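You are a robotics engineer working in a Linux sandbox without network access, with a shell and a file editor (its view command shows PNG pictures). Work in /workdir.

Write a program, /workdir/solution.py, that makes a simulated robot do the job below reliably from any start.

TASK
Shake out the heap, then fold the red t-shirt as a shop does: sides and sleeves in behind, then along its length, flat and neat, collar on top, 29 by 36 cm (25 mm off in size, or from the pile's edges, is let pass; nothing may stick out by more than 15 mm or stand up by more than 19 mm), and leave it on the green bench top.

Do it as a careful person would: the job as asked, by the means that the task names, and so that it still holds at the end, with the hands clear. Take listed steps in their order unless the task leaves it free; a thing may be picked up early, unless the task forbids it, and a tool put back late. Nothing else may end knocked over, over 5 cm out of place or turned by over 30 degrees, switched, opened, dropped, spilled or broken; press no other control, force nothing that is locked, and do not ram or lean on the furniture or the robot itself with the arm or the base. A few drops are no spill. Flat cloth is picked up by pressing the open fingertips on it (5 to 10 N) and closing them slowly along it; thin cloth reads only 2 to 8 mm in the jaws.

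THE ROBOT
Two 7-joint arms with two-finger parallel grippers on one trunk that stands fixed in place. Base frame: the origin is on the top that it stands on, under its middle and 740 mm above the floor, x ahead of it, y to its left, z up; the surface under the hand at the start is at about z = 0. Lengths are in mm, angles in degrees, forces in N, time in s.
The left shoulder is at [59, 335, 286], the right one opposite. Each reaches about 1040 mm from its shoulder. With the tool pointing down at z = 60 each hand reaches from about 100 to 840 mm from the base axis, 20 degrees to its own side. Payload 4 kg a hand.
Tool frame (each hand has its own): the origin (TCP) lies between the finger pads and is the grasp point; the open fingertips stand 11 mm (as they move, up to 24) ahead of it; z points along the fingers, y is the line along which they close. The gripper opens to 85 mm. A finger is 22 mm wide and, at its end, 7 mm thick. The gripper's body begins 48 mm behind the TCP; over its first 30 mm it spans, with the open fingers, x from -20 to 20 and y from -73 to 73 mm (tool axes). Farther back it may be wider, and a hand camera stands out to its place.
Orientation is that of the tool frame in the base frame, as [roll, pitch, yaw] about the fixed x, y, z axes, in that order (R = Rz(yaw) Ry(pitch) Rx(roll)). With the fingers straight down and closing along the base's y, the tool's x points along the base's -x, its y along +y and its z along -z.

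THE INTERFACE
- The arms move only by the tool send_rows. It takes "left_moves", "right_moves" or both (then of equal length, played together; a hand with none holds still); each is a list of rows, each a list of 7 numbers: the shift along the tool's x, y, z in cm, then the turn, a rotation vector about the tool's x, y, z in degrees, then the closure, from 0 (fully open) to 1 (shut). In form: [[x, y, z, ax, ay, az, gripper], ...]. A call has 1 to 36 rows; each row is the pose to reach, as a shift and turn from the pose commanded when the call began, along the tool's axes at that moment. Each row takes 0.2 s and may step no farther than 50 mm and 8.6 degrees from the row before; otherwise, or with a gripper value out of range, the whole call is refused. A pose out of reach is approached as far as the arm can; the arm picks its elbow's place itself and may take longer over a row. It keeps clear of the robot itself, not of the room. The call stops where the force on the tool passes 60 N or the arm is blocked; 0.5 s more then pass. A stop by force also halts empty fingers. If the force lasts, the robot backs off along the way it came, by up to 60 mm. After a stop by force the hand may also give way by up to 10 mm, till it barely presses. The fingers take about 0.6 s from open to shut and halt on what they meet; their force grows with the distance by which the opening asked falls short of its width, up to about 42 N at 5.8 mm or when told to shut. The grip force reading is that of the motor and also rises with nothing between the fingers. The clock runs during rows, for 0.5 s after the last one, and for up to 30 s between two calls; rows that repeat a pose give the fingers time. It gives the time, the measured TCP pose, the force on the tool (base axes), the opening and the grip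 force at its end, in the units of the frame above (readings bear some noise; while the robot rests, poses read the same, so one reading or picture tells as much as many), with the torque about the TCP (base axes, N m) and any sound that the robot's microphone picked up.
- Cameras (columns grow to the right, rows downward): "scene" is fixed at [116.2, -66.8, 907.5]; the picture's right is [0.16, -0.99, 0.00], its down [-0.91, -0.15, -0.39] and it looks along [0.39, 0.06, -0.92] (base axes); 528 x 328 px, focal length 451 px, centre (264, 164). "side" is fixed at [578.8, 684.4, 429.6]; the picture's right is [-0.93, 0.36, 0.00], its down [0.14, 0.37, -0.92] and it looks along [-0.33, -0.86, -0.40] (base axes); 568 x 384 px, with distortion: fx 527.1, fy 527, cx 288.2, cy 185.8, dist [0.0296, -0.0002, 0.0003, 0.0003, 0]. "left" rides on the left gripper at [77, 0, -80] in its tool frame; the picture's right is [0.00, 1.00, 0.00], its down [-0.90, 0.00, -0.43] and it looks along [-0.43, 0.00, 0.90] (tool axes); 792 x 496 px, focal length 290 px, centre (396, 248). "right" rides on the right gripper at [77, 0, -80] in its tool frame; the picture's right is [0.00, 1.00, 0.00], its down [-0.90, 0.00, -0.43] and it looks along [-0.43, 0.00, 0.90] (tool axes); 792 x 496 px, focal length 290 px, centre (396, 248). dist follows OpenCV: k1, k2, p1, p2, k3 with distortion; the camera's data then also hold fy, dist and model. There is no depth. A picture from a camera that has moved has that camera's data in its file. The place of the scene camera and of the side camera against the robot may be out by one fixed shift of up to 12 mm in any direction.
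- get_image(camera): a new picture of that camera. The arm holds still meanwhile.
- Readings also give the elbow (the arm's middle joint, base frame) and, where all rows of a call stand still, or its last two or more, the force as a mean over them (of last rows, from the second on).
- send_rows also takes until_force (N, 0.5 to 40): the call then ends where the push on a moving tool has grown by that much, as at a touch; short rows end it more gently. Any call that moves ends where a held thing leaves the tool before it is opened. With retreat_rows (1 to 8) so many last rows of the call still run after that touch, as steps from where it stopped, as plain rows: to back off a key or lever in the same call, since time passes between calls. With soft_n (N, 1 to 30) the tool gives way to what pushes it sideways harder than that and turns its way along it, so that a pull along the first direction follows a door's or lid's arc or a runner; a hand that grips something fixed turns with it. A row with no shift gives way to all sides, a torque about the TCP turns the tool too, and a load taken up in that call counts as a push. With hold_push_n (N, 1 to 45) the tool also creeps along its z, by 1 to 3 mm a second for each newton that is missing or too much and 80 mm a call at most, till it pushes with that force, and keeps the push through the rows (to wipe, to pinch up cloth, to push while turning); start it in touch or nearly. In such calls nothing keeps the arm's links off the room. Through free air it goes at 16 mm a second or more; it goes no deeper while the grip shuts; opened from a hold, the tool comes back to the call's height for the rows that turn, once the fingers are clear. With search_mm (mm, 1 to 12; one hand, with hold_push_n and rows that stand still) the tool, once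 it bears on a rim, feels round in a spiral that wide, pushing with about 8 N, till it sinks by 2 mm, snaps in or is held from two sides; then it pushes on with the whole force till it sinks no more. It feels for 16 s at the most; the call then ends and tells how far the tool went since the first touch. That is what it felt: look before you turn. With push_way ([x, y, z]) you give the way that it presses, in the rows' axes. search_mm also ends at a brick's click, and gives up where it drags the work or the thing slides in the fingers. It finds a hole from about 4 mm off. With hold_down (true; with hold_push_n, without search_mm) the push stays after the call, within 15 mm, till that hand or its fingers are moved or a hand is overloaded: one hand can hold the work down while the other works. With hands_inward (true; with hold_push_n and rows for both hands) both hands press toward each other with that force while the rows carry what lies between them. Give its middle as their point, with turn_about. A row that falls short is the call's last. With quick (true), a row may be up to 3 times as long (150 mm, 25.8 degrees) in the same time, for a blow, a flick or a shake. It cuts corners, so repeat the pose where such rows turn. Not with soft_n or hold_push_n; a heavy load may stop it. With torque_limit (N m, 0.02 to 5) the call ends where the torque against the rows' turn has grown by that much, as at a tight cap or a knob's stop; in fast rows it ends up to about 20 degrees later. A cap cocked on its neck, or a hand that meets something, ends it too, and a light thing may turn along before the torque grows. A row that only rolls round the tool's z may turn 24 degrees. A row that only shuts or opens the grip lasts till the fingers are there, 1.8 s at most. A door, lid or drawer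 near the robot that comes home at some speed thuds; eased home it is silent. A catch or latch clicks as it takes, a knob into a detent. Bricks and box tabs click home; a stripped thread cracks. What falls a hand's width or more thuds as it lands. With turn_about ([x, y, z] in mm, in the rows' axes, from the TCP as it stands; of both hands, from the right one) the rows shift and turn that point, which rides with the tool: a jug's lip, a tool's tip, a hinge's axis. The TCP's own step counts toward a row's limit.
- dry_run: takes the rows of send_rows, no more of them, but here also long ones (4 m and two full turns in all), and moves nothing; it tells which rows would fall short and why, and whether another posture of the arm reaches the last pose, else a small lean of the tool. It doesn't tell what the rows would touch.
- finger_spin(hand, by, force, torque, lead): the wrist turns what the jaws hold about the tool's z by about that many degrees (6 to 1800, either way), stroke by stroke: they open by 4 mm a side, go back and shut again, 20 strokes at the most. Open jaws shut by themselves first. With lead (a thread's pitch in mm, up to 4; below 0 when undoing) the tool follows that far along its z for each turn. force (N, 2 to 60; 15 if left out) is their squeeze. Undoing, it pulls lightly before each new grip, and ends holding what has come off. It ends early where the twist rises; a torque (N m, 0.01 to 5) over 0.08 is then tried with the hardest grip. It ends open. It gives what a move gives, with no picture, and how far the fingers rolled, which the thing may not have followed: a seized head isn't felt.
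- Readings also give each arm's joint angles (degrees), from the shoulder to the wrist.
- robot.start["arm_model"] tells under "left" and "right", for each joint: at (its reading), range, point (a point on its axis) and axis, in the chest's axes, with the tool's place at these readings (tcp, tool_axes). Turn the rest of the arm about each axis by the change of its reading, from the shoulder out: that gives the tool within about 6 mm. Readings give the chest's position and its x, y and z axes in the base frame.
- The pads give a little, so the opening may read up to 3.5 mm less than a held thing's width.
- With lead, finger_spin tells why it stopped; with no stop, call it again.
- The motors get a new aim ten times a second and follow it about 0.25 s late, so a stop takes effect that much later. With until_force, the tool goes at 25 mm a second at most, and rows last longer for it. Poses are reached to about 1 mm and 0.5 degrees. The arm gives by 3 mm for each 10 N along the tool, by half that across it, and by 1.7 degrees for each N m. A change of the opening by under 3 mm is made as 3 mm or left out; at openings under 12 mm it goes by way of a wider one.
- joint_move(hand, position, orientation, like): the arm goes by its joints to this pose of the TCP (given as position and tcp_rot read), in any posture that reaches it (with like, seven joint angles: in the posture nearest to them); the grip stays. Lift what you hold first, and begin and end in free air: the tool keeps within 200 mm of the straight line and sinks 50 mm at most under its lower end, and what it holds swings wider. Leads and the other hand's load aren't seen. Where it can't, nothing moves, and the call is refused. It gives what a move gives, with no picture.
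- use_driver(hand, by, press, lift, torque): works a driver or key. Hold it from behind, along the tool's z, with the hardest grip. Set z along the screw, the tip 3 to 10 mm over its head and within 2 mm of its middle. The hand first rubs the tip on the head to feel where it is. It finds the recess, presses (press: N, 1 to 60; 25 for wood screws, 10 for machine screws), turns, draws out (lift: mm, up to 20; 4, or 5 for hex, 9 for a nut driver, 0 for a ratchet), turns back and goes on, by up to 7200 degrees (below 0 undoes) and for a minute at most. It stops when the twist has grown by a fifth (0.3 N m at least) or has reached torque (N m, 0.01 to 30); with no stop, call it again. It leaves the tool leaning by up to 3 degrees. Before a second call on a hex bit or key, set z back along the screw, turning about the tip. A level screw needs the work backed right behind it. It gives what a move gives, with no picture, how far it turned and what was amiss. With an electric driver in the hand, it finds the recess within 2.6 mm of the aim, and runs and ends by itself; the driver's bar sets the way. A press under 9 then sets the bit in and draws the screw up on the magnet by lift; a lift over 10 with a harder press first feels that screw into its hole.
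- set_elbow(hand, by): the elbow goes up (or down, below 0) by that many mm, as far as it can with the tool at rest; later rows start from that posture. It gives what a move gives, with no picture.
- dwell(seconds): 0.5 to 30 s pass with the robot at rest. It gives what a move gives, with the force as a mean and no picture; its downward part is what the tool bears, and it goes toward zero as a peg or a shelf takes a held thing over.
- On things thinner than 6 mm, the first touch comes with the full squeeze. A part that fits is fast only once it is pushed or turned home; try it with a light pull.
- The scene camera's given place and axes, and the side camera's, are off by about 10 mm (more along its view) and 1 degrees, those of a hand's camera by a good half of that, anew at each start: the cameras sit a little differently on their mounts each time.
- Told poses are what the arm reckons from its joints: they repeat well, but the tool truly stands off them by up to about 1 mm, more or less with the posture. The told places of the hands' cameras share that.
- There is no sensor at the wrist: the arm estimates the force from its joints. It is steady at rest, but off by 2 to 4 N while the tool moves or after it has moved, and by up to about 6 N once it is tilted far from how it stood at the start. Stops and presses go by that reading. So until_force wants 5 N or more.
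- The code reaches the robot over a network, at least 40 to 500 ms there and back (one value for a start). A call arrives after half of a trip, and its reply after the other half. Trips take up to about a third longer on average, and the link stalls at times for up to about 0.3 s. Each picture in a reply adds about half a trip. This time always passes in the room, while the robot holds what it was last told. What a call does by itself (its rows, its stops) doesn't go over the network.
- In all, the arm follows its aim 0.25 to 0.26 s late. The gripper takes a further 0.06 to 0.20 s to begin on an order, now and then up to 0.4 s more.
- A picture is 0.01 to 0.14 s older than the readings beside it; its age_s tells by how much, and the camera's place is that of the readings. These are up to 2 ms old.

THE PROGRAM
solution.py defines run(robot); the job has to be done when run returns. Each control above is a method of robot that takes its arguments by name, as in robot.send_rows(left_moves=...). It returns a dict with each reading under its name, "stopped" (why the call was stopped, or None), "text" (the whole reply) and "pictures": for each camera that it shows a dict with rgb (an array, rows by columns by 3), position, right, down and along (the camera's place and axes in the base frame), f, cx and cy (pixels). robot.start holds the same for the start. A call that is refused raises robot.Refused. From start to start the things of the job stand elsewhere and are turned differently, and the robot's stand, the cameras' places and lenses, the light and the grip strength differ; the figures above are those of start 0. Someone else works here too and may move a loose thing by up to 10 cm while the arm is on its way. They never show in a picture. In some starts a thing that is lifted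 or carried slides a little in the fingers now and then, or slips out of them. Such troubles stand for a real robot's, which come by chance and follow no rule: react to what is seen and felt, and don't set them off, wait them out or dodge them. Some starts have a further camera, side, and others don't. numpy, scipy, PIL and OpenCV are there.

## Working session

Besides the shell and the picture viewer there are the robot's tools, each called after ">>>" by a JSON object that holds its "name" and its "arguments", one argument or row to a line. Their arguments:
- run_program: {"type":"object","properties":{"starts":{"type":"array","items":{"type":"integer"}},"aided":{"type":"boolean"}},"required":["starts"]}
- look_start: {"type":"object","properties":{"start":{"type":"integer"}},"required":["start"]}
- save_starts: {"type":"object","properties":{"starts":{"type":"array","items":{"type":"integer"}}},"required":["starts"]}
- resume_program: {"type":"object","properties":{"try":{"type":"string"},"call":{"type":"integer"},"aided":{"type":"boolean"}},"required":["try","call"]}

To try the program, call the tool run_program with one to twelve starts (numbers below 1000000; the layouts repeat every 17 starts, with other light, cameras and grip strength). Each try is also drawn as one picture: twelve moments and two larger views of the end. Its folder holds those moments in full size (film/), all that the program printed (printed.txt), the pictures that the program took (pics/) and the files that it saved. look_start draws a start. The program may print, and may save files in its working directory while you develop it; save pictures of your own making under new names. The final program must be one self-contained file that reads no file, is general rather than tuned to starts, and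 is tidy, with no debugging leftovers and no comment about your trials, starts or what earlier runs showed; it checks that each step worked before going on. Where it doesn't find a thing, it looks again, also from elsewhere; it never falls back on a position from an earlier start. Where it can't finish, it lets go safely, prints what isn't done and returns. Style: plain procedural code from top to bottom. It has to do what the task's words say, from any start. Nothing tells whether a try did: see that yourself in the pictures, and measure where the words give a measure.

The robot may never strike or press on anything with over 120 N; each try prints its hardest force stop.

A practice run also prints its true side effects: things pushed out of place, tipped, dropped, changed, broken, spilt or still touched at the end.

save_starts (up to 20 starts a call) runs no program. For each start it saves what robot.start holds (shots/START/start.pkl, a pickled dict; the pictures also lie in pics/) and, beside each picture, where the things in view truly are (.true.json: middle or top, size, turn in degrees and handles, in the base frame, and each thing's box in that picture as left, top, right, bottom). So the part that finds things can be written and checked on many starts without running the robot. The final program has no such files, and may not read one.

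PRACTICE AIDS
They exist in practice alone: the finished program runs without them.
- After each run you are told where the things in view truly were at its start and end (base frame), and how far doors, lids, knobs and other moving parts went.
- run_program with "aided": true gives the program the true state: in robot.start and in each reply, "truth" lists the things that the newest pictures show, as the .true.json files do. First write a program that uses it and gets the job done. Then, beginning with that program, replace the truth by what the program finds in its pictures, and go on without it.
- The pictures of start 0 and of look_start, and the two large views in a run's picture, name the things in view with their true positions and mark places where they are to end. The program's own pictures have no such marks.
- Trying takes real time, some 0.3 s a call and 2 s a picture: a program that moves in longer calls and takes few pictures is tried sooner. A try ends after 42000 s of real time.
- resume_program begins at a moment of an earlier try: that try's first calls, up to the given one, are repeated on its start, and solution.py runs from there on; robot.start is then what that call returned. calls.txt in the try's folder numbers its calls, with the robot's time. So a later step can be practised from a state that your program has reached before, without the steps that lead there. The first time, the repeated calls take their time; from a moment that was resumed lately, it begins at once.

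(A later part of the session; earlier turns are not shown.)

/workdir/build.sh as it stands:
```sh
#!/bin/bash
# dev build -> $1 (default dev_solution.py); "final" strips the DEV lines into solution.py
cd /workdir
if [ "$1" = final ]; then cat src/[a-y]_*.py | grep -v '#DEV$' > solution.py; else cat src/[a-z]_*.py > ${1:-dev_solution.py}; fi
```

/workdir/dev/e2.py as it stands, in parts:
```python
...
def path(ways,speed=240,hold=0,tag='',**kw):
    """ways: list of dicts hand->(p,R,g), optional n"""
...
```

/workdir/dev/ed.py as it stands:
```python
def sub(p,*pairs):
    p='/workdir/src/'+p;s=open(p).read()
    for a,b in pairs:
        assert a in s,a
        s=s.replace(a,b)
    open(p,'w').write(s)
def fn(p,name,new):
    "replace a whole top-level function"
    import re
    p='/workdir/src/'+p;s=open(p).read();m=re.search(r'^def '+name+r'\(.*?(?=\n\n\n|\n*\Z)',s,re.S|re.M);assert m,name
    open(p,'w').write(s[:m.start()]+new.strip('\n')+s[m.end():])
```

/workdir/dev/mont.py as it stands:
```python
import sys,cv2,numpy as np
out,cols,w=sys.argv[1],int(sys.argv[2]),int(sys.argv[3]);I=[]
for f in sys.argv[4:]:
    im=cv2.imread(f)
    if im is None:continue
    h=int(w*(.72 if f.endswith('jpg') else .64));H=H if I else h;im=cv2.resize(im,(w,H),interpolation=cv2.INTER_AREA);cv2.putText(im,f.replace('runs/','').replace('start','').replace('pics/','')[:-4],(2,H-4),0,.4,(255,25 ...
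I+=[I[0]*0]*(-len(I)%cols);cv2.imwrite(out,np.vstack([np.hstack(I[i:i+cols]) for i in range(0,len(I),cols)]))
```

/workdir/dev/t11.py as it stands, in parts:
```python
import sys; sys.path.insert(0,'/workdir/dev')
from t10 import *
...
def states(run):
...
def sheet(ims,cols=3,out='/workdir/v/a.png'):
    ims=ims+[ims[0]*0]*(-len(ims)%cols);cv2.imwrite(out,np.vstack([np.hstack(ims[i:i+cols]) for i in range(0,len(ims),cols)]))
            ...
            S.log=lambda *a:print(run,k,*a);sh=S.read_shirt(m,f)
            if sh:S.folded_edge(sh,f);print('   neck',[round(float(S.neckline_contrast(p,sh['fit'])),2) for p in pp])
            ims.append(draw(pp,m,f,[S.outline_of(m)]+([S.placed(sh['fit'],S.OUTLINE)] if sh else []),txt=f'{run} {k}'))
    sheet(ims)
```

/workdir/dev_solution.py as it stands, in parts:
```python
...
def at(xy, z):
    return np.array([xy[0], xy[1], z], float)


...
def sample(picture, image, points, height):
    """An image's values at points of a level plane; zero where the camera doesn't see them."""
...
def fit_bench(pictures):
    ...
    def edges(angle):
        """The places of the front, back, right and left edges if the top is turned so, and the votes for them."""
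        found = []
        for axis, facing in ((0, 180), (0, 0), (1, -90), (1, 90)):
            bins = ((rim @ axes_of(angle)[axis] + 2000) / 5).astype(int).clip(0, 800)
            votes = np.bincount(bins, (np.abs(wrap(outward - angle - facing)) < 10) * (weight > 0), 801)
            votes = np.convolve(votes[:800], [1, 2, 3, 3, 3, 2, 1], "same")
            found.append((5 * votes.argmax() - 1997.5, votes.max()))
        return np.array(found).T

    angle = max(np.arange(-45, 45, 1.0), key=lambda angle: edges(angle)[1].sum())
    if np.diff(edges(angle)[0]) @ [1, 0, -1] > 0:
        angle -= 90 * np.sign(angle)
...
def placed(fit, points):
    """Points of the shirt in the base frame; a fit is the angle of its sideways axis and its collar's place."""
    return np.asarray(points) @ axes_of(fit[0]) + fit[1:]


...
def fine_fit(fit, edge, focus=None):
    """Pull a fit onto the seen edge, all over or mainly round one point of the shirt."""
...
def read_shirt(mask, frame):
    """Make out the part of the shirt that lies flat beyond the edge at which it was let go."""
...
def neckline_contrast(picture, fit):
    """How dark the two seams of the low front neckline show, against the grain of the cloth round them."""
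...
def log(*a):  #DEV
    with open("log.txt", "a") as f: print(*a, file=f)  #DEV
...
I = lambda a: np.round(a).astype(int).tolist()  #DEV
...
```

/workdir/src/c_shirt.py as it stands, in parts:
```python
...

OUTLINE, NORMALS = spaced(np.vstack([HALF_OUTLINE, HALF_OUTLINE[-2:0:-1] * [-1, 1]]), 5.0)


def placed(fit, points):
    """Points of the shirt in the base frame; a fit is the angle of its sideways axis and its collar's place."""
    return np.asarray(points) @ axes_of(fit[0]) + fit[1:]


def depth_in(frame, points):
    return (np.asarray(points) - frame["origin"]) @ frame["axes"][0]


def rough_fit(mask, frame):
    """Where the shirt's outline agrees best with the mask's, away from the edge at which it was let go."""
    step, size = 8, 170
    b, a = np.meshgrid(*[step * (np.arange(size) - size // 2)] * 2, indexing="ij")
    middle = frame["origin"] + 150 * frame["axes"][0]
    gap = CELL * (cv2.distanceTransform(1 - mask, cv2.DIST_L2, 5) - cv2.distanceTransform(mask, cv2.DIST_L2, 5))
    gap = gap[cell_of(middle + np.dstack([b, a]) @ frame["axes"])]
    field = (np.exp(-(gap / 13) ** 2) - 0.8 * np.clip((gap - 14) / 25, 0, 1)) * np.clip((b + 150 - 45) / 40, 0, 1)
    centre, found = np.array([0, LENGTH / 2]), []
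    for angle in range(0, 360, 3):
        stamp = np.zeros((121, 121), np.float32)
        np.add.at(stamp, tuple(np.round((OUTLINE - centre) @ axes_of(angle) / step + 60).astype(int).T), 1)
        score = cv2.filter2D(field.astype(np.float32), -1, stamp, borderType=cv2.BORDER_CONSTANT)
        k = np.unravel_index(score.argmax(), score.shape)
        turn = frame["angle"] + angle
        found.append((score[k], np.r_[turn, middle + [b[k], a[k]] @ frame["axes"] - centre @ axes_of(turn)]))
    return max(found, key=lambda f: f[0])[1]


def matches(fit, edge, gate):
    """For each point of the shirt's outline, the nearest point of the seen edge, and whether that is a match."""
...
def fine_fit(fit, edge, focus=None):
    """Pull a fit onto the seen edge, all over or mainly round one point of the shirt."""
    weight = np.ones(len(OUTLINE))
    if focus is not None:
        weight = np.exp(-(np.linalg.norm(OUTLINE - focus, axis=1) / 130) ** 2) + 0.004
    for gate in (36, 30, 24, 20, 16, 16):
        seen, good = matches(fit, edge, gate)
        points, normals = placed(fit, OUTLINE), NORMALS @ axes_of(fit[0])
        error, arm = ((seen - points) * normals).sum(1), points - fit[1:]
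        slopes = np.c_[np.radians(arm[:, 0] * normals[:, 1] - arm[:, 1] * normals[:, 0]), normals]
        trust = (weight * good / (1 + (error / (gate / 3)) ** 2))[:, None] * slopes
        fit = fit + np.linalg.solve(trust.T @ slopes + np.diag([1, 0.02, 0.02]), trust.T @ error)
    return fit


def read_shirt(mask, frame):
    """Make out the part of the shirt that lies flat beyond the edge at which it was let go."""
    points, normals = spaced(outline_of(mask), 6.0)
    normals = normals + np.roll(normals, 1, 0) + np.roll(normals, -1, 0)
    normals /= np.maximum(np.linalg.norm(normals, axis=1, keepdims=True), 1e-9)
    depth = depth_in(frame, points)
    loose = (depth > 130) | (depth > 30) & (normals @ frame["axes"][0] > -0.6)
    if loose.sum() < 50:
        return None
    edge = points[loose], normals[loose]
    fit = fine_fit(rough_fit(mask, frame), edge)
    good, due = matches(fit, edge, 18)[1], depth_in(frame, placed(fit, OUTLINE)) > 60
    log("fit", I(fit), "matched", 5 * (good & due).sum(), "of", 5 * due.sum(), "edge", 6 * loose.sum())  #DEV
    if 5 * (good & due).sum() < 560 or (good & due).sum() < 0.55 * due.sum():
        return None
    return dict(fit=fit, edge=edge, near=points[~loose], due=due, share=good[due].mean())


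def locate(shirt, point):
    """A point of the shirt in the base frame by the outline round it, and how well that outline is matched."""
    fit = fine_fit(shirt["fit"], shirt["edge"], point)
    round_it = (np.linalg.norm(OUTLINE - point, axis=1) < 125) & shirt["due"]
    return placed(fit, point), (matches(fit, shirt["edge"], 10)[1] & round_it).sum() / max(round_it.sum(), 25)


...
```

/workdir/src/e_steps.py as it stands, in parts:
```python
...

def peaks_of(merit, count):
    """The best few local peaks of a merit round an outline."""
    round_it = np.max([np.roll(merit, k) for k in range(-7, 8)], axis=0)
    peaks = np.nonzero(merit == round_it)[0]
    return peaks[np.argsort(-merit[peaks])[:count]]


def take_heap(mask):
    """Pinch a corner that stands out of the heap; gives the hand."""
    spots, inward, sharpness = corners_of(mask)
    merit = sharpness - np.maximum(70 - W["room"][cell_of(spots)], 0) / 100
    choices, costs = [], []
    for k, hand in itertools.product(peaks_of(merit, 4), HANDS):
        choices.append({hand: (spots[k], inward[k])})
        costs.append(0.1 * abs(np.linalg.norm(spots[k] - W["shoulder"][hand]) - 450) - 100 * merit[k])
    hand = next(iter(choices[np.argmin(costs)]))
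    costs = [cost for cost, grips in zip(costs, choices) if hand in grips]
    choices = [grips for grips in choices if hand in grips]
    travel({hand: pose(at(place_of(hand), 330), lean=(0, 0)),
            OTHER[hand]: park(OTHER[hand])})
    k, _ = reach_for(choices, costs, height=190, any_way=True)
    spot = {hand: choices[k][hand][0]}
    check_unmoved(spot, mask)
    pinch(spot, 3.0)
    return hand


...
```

View /workdir/v/a.png

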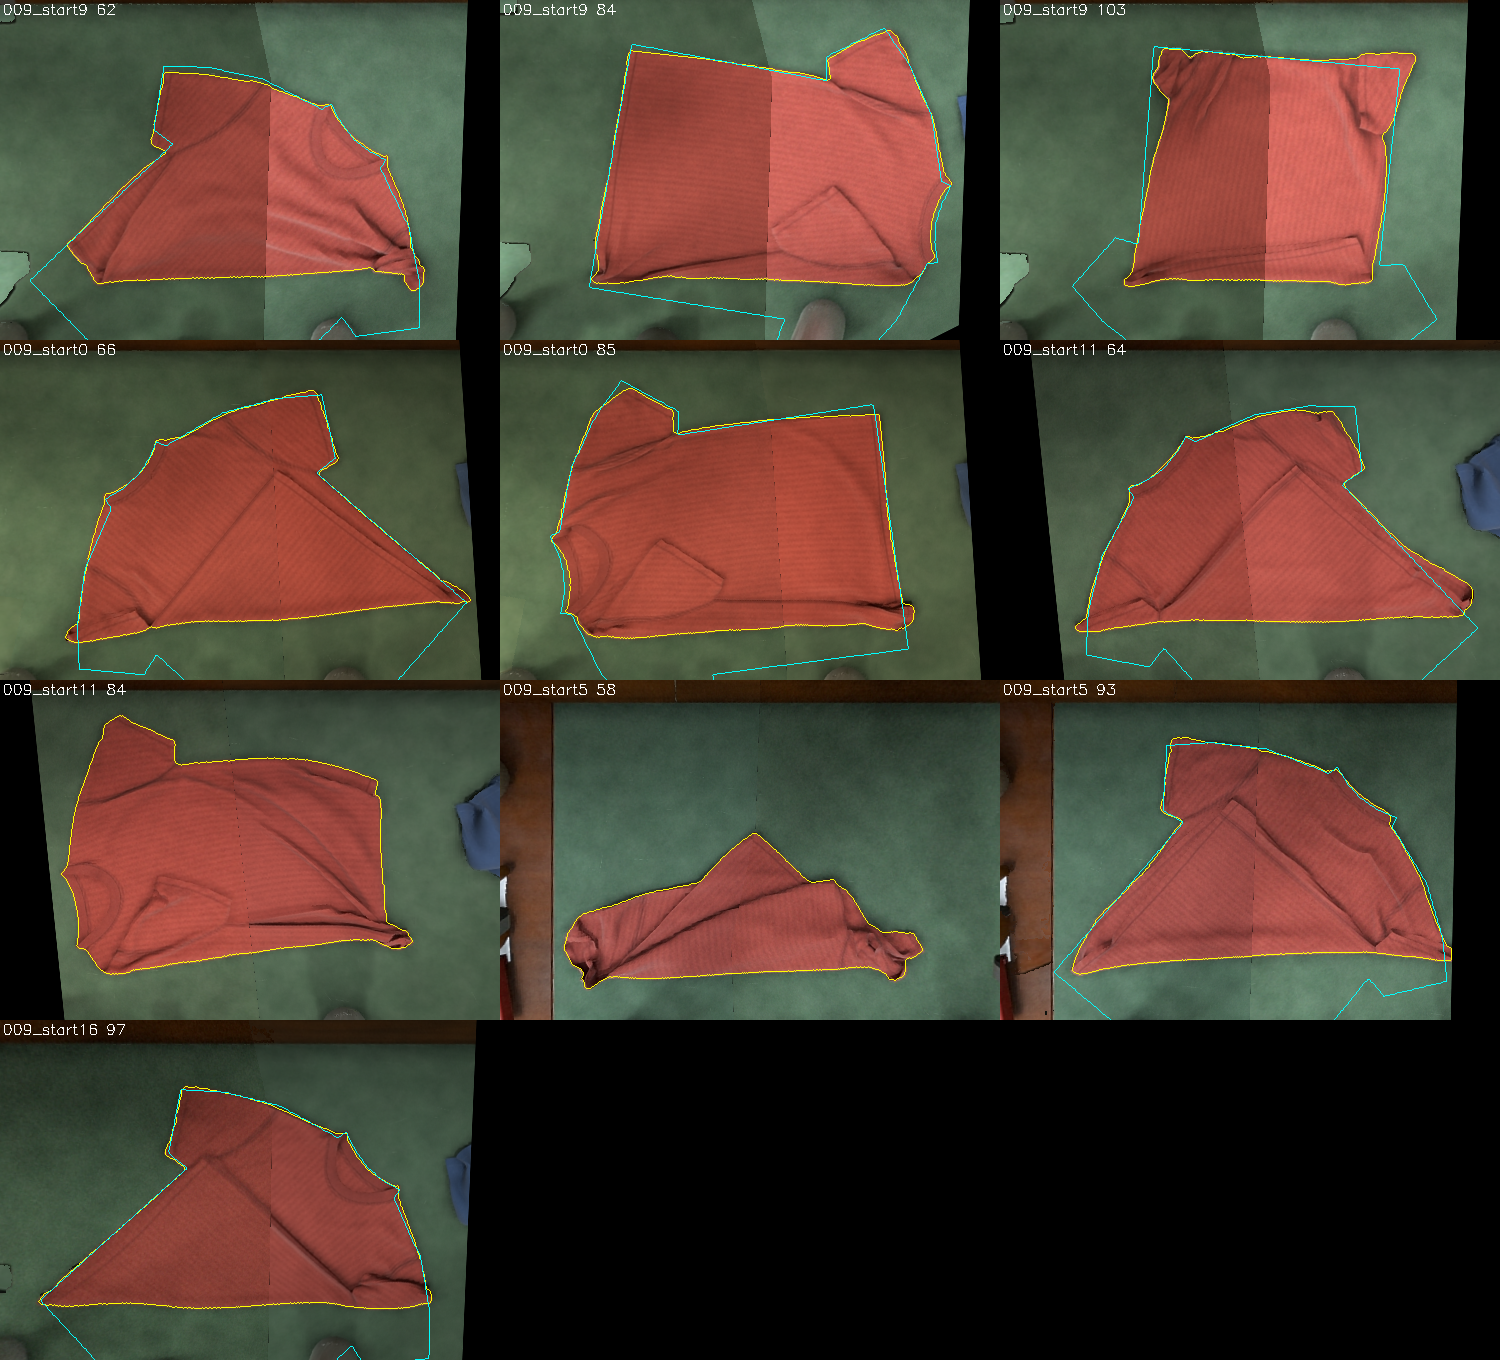

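```bash
cd /workdir && grep -vE "^    T " runs/009_start2/log.txt | tail -75 | cut -c1-170 | grep -v "^    [lr] .*, 85, 0, 0\]"; ls runs/009_start2/pics | grep png | tr '\n' ' '; python3 dev/mont.py v/a.png 3 560 runs/009_start2/pics/0{2,3,4,5}*_{left,right}.png
```

```text
===== heap 17.2
choose 0 of 4 risk 0 rows 12 
#travel:774 rows 12 clock 22.6 dt 5.4 real 14 miss 1  
choose 4 of 8 risk 0 rows 9 
#reach_for:835 rows 4 clock 23.9 dt 1.3 real 3 miss 1  
    l [434, 283, 190, 8, 42, 0, 0] F [-0.6, 0.6, 2.4] w 42.1 q [13, 15, 8, 108, -2, 57, -12]
unmoved left 0 21 4224
#pinch:866 rows 15 clock 33.8 dt 9.9 real 469 miss 1  
    l [434, 283, 19, 8, 0, 0, 0] F [-0.3, -0.3, 2.5] w 3.1 q [11, 34, 5, 120, -6, 26, -9]
#carry:763 rows 22 clock 38.9 dt 5.1 real 179 miss 3  
    l [419, -110, 860, -51, 0, 0, 0] F [-0.7, -2.1, 3.8] w 2.9 q [42, 8, -14, 31, 6, 66, -2]
#carry:763 rows 10 clock 41.5 dt 2.6 real 91 miss 2 {'quick': True} 
    l [419, -110, 860, -51, 0, 0, 0] F [-0.4, -2.7, 4.0] w 2.9 q [42, 8, -14, 31, 6, 66, -2]
#carry:763 rows 17 clock 45.6 dt 4.1 real 132 miss 1  
    l [422, 420, 300, 14, 0, 0, 0] F [-0.6, 0.9, 0.0] w 2.3 q [2, 9, 19, 94, -3, 77, 4]
choose 1 of 2 risk 18 rows 15 right short 13 row 11 at [457, 300, 110, -37, 42, -6, 5] q [57, 77, -16, 2, 15, 98, -95]; right joint 4 0 row 10 at [460, 260, 133, -42, 46,
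choose 3 of 4 risk 0 rows 23 
#reach_for:835 rows 20 clock 51.0 dt 5.4 real 144 miss 2  
    r [457, 300, 110, 53, 42, 0, -1] F [-0.2, 0.8, -0.3] w 41.1 q [51, 66, -31, 34, 31, 75, -15]
unmoved right 1360 0 2923
TROUBLE the shirt has moved
choose 0 of 4 risk 0 rows 20 
#travel:774 rows 20 clock 56.7 dt 5.7 real 179 miss 2  
    l [421, 140, 60, -43, 0, 0, 0] F [-1.0, 0.4, -0.8] w 2.3 q [26, 32, -2, 112, 2, 37, 13]
#let_go:910 rows 7 clock 59.6 dt 2.9 real 81 miss 1  
    l [421, 140, 200, -43, 60, 0, 0] F [0.7, 0.0, 2.2] w 60.1 q [25, 19, -4, 101, 1, 60, 14]
    r [508, -450, 380, -90, 60, 0, 0] F [-0.2, 1.5, -0.3] w 59.5 q [-16, 21, -2, 64, 1, 96, -76]
choose 4 of 16 risk 0 rows 7 
#travel:774 rows 7 clock 61.7 dt 2.1 real 7 miss 1  
===== heap 61.7
choose 0 of 4 risk 0 rows 4 
#travel:774 rows 4 clock 64.3 dt 2.6 real 10 miss 2  
choose 2 of 8 risk 0 rows 14 
#reach_for:835 rows 9 clock 67.1 dt 2.8 real 8 miss 0  
    l [414, 429, 190, -141, 42, 0, 0] F [0.1, -0.1, 0.6] w 42.4 q [-46, 18, -38, 108, 13, 58, 143]
unmoved left 450 0 3028
#pinch:866 rows 15 clock 71.6 dt 4.5 real 15 miss 1  
    l [414, 429, 19, -141, 0, 0, 0] F [-0.8, 0.2, -0.6] w 0.0 q [-34, 36, -25, 120, 31, 29, 127]
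#pinch:866 rows 13 clock 76.1 dt 4.5 real 12 miss 1  
    l [414, 429, 18, -141, 0, 0, 0] F [1.1, 0.5, 0.8] w 0.0 q [-33, 37, -25, 120, 32, 29, 126]
#pinch:866 rows 14 clock 80.4 dt 4.3 real 19 miss 1  
    l [414, 429, 16, -141, 0, 0, 0] F [-1.5, 0.5, 1.2] w 0.0 q [-34, 37, -25, 120, 32, 29, 126]
TROUBLE the fingers caught no cloth
#let_go:910 rows 8 clock 83.5 dt 3.1 real 8 miss 1  
    l [413, 430, 200, -141, 60, 0, 0] F [-2.1, -0.6, 0.7] w 60.8 q [-48, 18, -41, 107, 14, 59, 142]
    r [507, -450, 381, -90, 60, 0, 0] F [-0.1, 0.9, -0.8] w 60.3 q [-18, 21, -4, 64, 1, 95, -76]
choose 4 of 16 risk 0 rows 10 
#travel:774 rows 10 clock 86.1 dt 2.6 real 7 miss 2  
elbow left [12, 21, -40, 57, 15, 101, 40] [19, 18, -26, 57, 9, 100, 44] 87.5
===== heap 87.5
choose 0 of 4 risk 0 rows 4 
#travel:774 rows 4 clock 89.3 dt 3.2 real 10 miss 1  
choose 0 of 8 risk 0 rows 14 
#reach_for:835 rows 9 clock 92.5 dt 3.2 real 7 miss 1  
    l [416, 437, 190, -111, 42, 0, 0] F [0.2, 1.0, 1.6] w 42.4 q [-30, 16, -16, 108, 5, 57, 122]
unmoved left 402 0 2743
#pinch:866 rows 15 clock 98.8 dt 6.3 real 16 miss 1  
    l [416, 437, 19, -111, 0, 0, 0] F [0.4, -0.6, -0.2] w 0.0 q [-24, 34, -10, 120, 12, 26, 116]
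#pinch:866 rows 13 clock 103.3 dt 4.5 real 12 miss 0  
    l [416, 437, 18, -111, 0, 0, 0] F [-0.8, 0.0, 0.6] w 0.0 q [-24, 34, -10, 120, 12, 26, 115]
#pinch:866 rows 14 clock 107.4 dt 4.1 real 11 miss 1  
    l [416, 437, 16, -111, 0, 0, 0] F [0.0, -1.2, 0.9] w 0.0 q [-24, 35, -10, 120, 13, 26, 115]
TROUBLE the fingers caught no cloth
000_left.png 000_right.png 000_scene.png 000_side.png 004_left.png 005_right.png 008_left.png 009_right.png 011_left.png 012_right.png 016_left.png 024_right.png 027_right.png 033_left.png 034_right.png 038_left.png 047_left.png 048_right.png 052_left.png [ WARN:0@0.006] global loadsave.cpp:275 findDecoder imread_('runs/009_start2/pics/02*_left.png'): can't open/read file: check file path/integrity
[ WARN:0@0.106] global loadsave.cpp:275 findDecoder imread_('runs/009_start2/pics/05*_right.png'): can't open/read file: check file path/integrity
```

View /workdir/v/a.png

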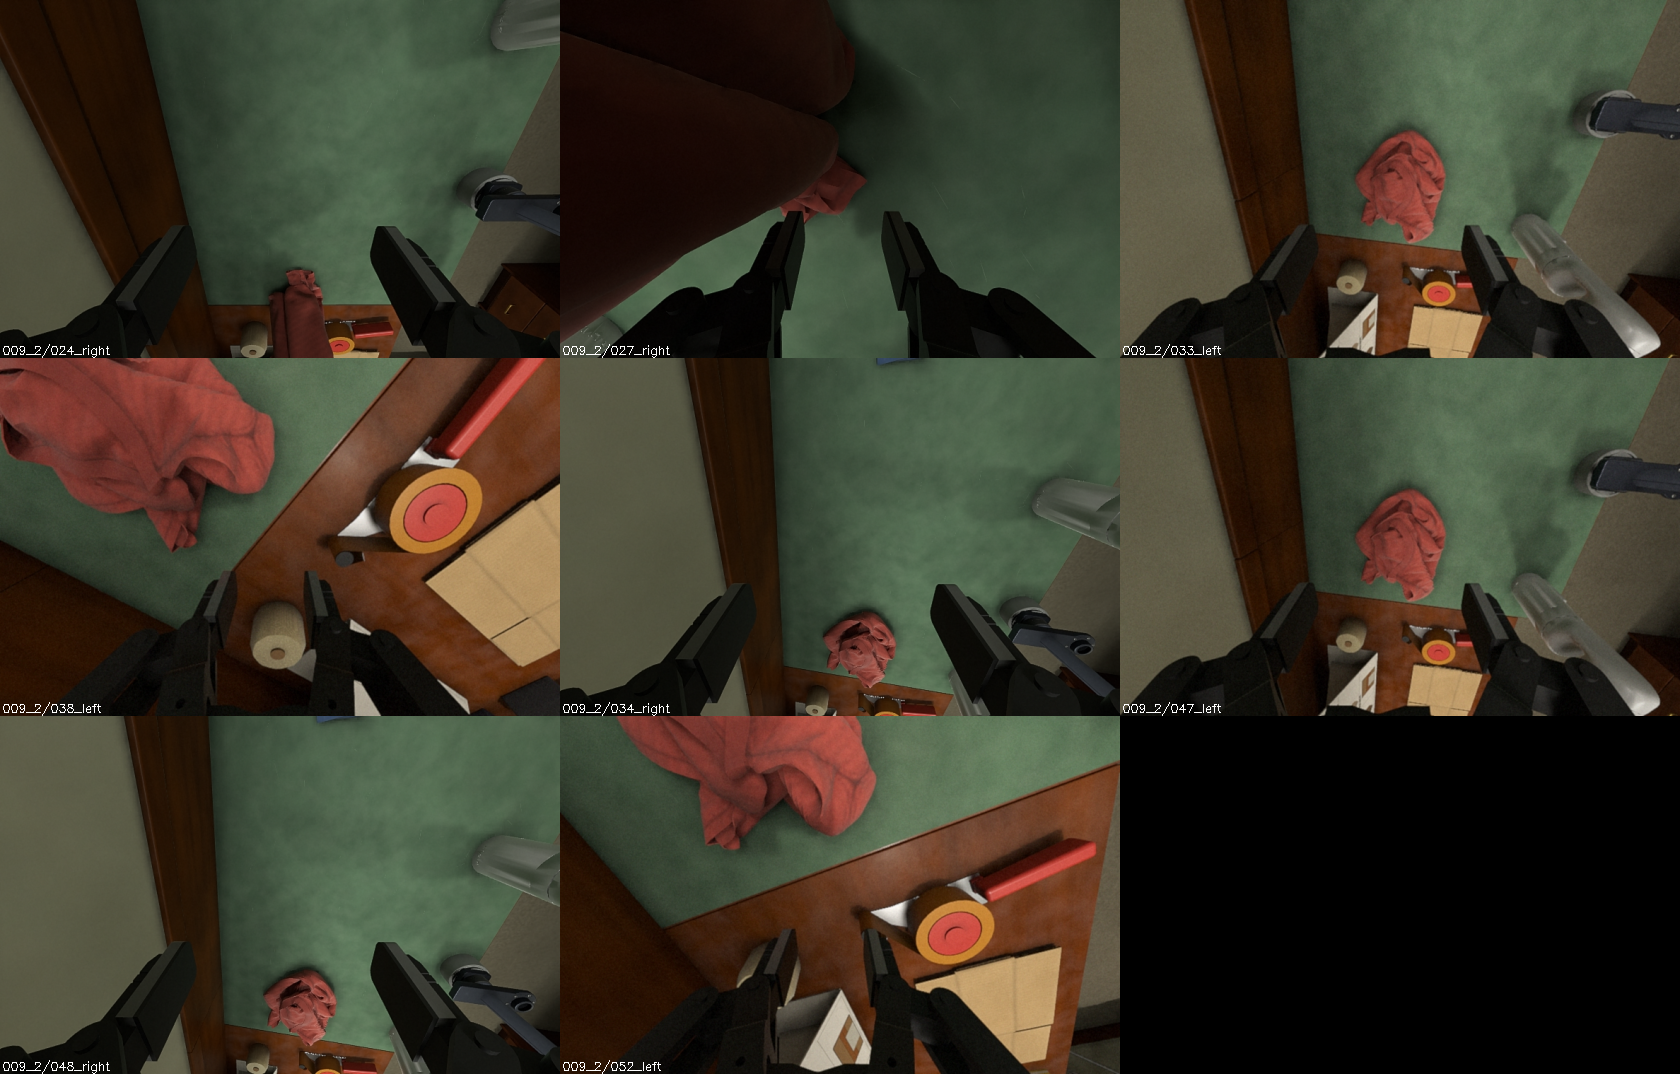

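```bash
cd /workdir && cat > dev/t12.py <<'EOF'
import sys; sys.path.insert(0,'/workdir/dev')
from t11 import *
ims=[];keep=[]
for run in sys.argv[1:]:
    for k,pp,m,f in states(run):
        sh=S.read_shirt(m,f)
        if not sh or sh['share']<.85:continue
        fit=S.fine_fit(sh['fit'],sh['edge'],np.array([0,20.]))
        for p in pp:
            grid=np.stack(np.meshgrid(np.arange(-120,121),np.arange(-10,131)),-1)
            a=S.sample(p,p['rgb'][...,0].astype(np.float32),S.placed(fit,grid).astype(np.float32),3.)
            if (a>0).mean()<.9:continue
            im=cv2.cvtColor(np.uint8(np.clip((a/np.median(a[60:130,60:180])-1)*400+150,0,255)),cv2.COLOR_GRAY2BGR);im=cv2.resize(im,None,fx=1.6,fy=1.6,interpolation=cv2.INTER_CUBIC)
            cv2.putText(im,f"{run[4:]} {k} {p['name']} {S.neckline_contrast(p,fit):.2f} d{np.linalg.norm(p['position']-S.at(fit[1:],0)):.0f}",(2,14),0,.45,(0,255,255));ims.append(im)
sheet(ims,4)
EOF
python3 dev/t12.py 009_start{9,0,11,5,16}
```

```text
(no output)
```

View /workdir/v/a.png

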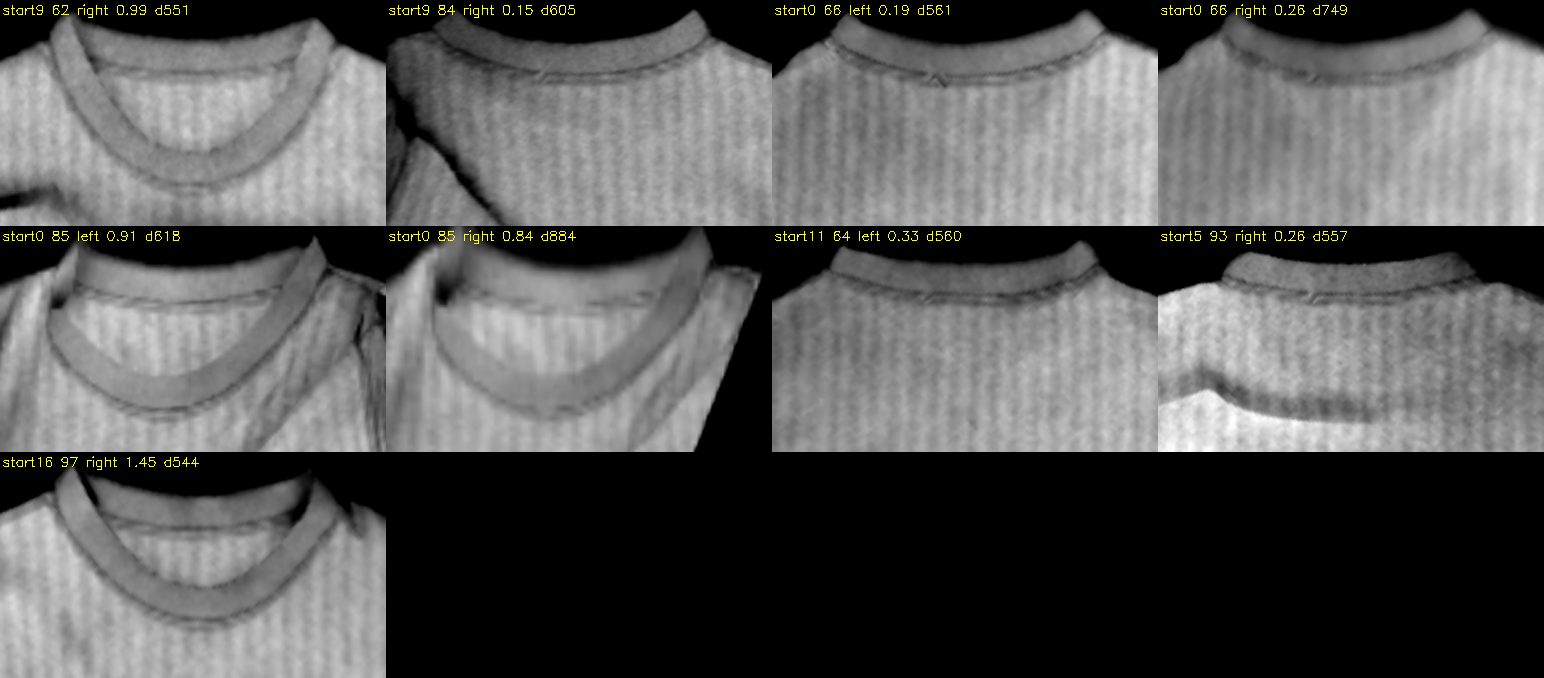

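```bash
cd /workdir && cat > /tmp/e.py <<'EOF'
import sys; sys.path.insert(0,'/workdir/dev')
from ed import *
fn('c_shirt.py','neckline_contrast','''
def front_is_up(shirt, pictures):
    """Whether the dark band of the low front neckline shows; None if no picture shows that part."""
    fit = fine_fit(shirt["fit"], shirt["edge"], np.array([0, 20.0]))
    grid = placed(fit, np.stack(np.meshgrid(np.arange(-100, 101), np.arange(0, 141)), -1)).astype(np.float32)
    across = np.arange(-52, 53, 2.0)
    band = np.c_[100 + across, 91 - across ** 2 / 79]
    normals = np.c_[across, np.full(len(across), 39.5)] / np.hypot(across, 39.5)[:, None]
    contrasts = []
    for picture in pictures:
        if sample(picture, picture["free"].astype(np.float32), grid, 3.0)[30:120, 30:170].mean() > 0.95:
            red = np.log(np.asarray(picture["rgb"], np.float32)[..., 0] + 8)
            patch = cv2.GaussianBlur(sample(picture, red, grid, 3.0), (0, 0), 2.5)
            for shift in itertools.product(range(-15, 16, 3), repeat=2):
                inner, middle, outer = [patch[tuple(np.round(band + shift + step * normals).astype(int).T[::-1])]
                                        for step in (-19, 0, 21)]
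                contrasts.append(np.median(np.minimum(inner, outer) - middle))
    log("neck", round(float(max(contrasts)), 3) if contrasts else None)  #DEV
    return max(contrasts) > 0.035 if contrasts else None
''')
sub('c_shirt.py',
 ('''def rough_fit(mask, frame):
    """Where the shirt's outline agrees best with the mask's, away from the edge at which it was let go."""''',
  '''def rough_fits(mask, frame):
    """The few places where the shirt's outline agrees best with the mask's, away from where it was let go."""'''),
 ('0.8 * np.clip((gap - 14) / 25, 0, 1))','0.8 * np.clip((gap - 22) / 35, 0, 1))'),
 ('astype(int).T), 1)','astype(int).T), TELLING)'),
 ('''    return max(found, key=lambda f: f[0])[1]


def matches''','''    return [found[k][1] for k in peaks_of(np.array([f[0] for f in found]), 3)]


def matches'''),
 ('''def placed(fit, points):''','''# The collar and the sleeves tell more about how the shirt lies than its straight sides do.
TELLING = np.where(OUTLINE[:, 1] < 330, 1.3, 0.7)


def peaks_of(merit, count):
    """The best few local peaks of a merit that runs round in a ring."""
    round_it = np.max([np.roll(merit, k) for k in range(-7, 8)], axis=0)
    peaks = np.nonzero(merit == round_it)[0]
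    return peaks[np.argsort(-merit[peaks])[:count]]


def placed(fit, points):'''),
 ('''* [-1, 1]]), 5.0)


# The''','''* [-1, 1]]), 5.0)
# The'''),
 ('for gate in (36, 30, 24, 20, 16, 16):','for gate in (36, 30, 24, 20, 16, 16) if focus is None else (70, 55, 40, 30, 22, 16, 16):'),
 ('''    fit = fine_fit(rough_fit(mask, frame), edge)
    good, due = matches(fit, edge, 18)[1], depth_in(frame, placed(fit, OUTLINE)) > 60
    log("fit", I(fit), "matched", 5 * (good & due).sum(), "of", 5 * due.sum(), "edge", 6 * loose.sum())  #DEV
    if 5 * (good & due).sum() < 560 or (good & due).sum() < 0.55 * due.sum():
        return None
    return dict(fit=fit, edge=edge, near=points[~loose], due=due, share=good[due].mean())
''','''    found = []
    for fit in rough_fits(mask, frame):
        fit = fine_fit(fit, edge)
        good, due = matches(fit, edge, 18)[1], depth_in(frame, placed(fit, OUTLINE)) > 60
        merit = 5 * TELLING @ (due * (1.4 * good - 0.4))
        found.append((merit, dict(fit=fit, edge=edge, near=points[~loose], due=due, share=good[due].mean())))
    log("fit", [(round(m), round(f["share"], 2), I(f["fit"])) for m, f in found])  #DEV
    merit, shirt = max(found, key=lambda f: f[0])
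    return shirt if merit > 500 else None
'''))
s=open('/workdir/src/e_steps.py').read()
a=s.index('def peaks_of');b=s.index('def take_heap');open('/workdir/src/e_steps.py','w').write(s[:a]+s[b:])
EOF
python3 /tmp/e.py; ./build.sh; python3 - <<'EOF'
s=open('/workdir/dev/t11.py').read()
s=s.replace("print('   neck',[round(float(S.neckline_contrast(p,sh['fit'])),2) for p in pp])","S.front_is_up(sh,pp)")
s=s.replace("else []),txt=","else []),[q for q,ok in [S.locate(sh,p*[sd,1]) for sd in (1,-1) for p in (S.SHOULDER_GRIP,S.HEM_GRIP)] if ok>.5] if sh else [],txt=")
open('/workdir/dev/t11.py','w').write(s)
EOF
python3 dev/t11.py 009_start{9,0,11,5,16} | grep -v edge | sed 's/np.float64//g'
```

```text
009_start9 62 fit [(1336, (0.96), [45, 484, -377]), (271, (0.43), [112, 468, -31]), (175, (0.37), [159, 204, 231])]
009_start9 62 neck 0.069
009_start9 84 fit [(1478, (1.0), [350, 258, -574]), (818, (0.69), [198, 208, 87]), (388, (0.46), [59, 537, -337])]
009_start9 84 neck -0.001
009_start9 103 fit [(648, (0.76), [265, -44, -153]), (367, (0.41), [134, 520, -57]), (-39, (0.28), [43, 331, -363])]
009_start9 103 neck -0.011
009_start0 66 fit [(1466, (1.0), [139, 502, 97]), (307, (0.44), [74, 513, -218]), (404, (0.58), [292, -43, -288])]
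009_start0 66 neck 0.008
009_start0 85 fit [(1398, (0.97), [188, 293, 248]), (690, (0.64), [342, 230, -414]), (475, (0.5), [119, 565, 0])]
009_start0 85 neck 0.072
009_start11 64 fit [(1274, (0.91), [133, 518, 44]), (177, (0.37), [42, 431, -385]), (169, (0.37), [67, 490, -286])]
009_start11 64 neck -0.002
009_start11 84 fit [(914, (0.61), [192, 294, 227]), (364, (0.42), [105, 612, -49]), (645, (0.59), [337, 203, -392])]
009_start11 84 neck 0.069
009_start5 58 fit [(504, (0.66), [87, 420, 95]), (398, (0.62), [165, 178, 352]), (360, (0.55), [23, 224, -196])]
009_start5 58 neck None
009_start5 93 fit [(1466, (1.0), [50, 562, -131]), (254, (0.41), [116, 520, 196]), (163, (0.37), [140, 450, 294])]
009_start5 93 neck 0.06
009_start16 97 fit [(1395, (1.0), [43, 457, -407]), (324, (0.46), [109, 453, -75]), (391, (0.58), [250, -97, -36])]
009_start16 97 neck 0.086
```

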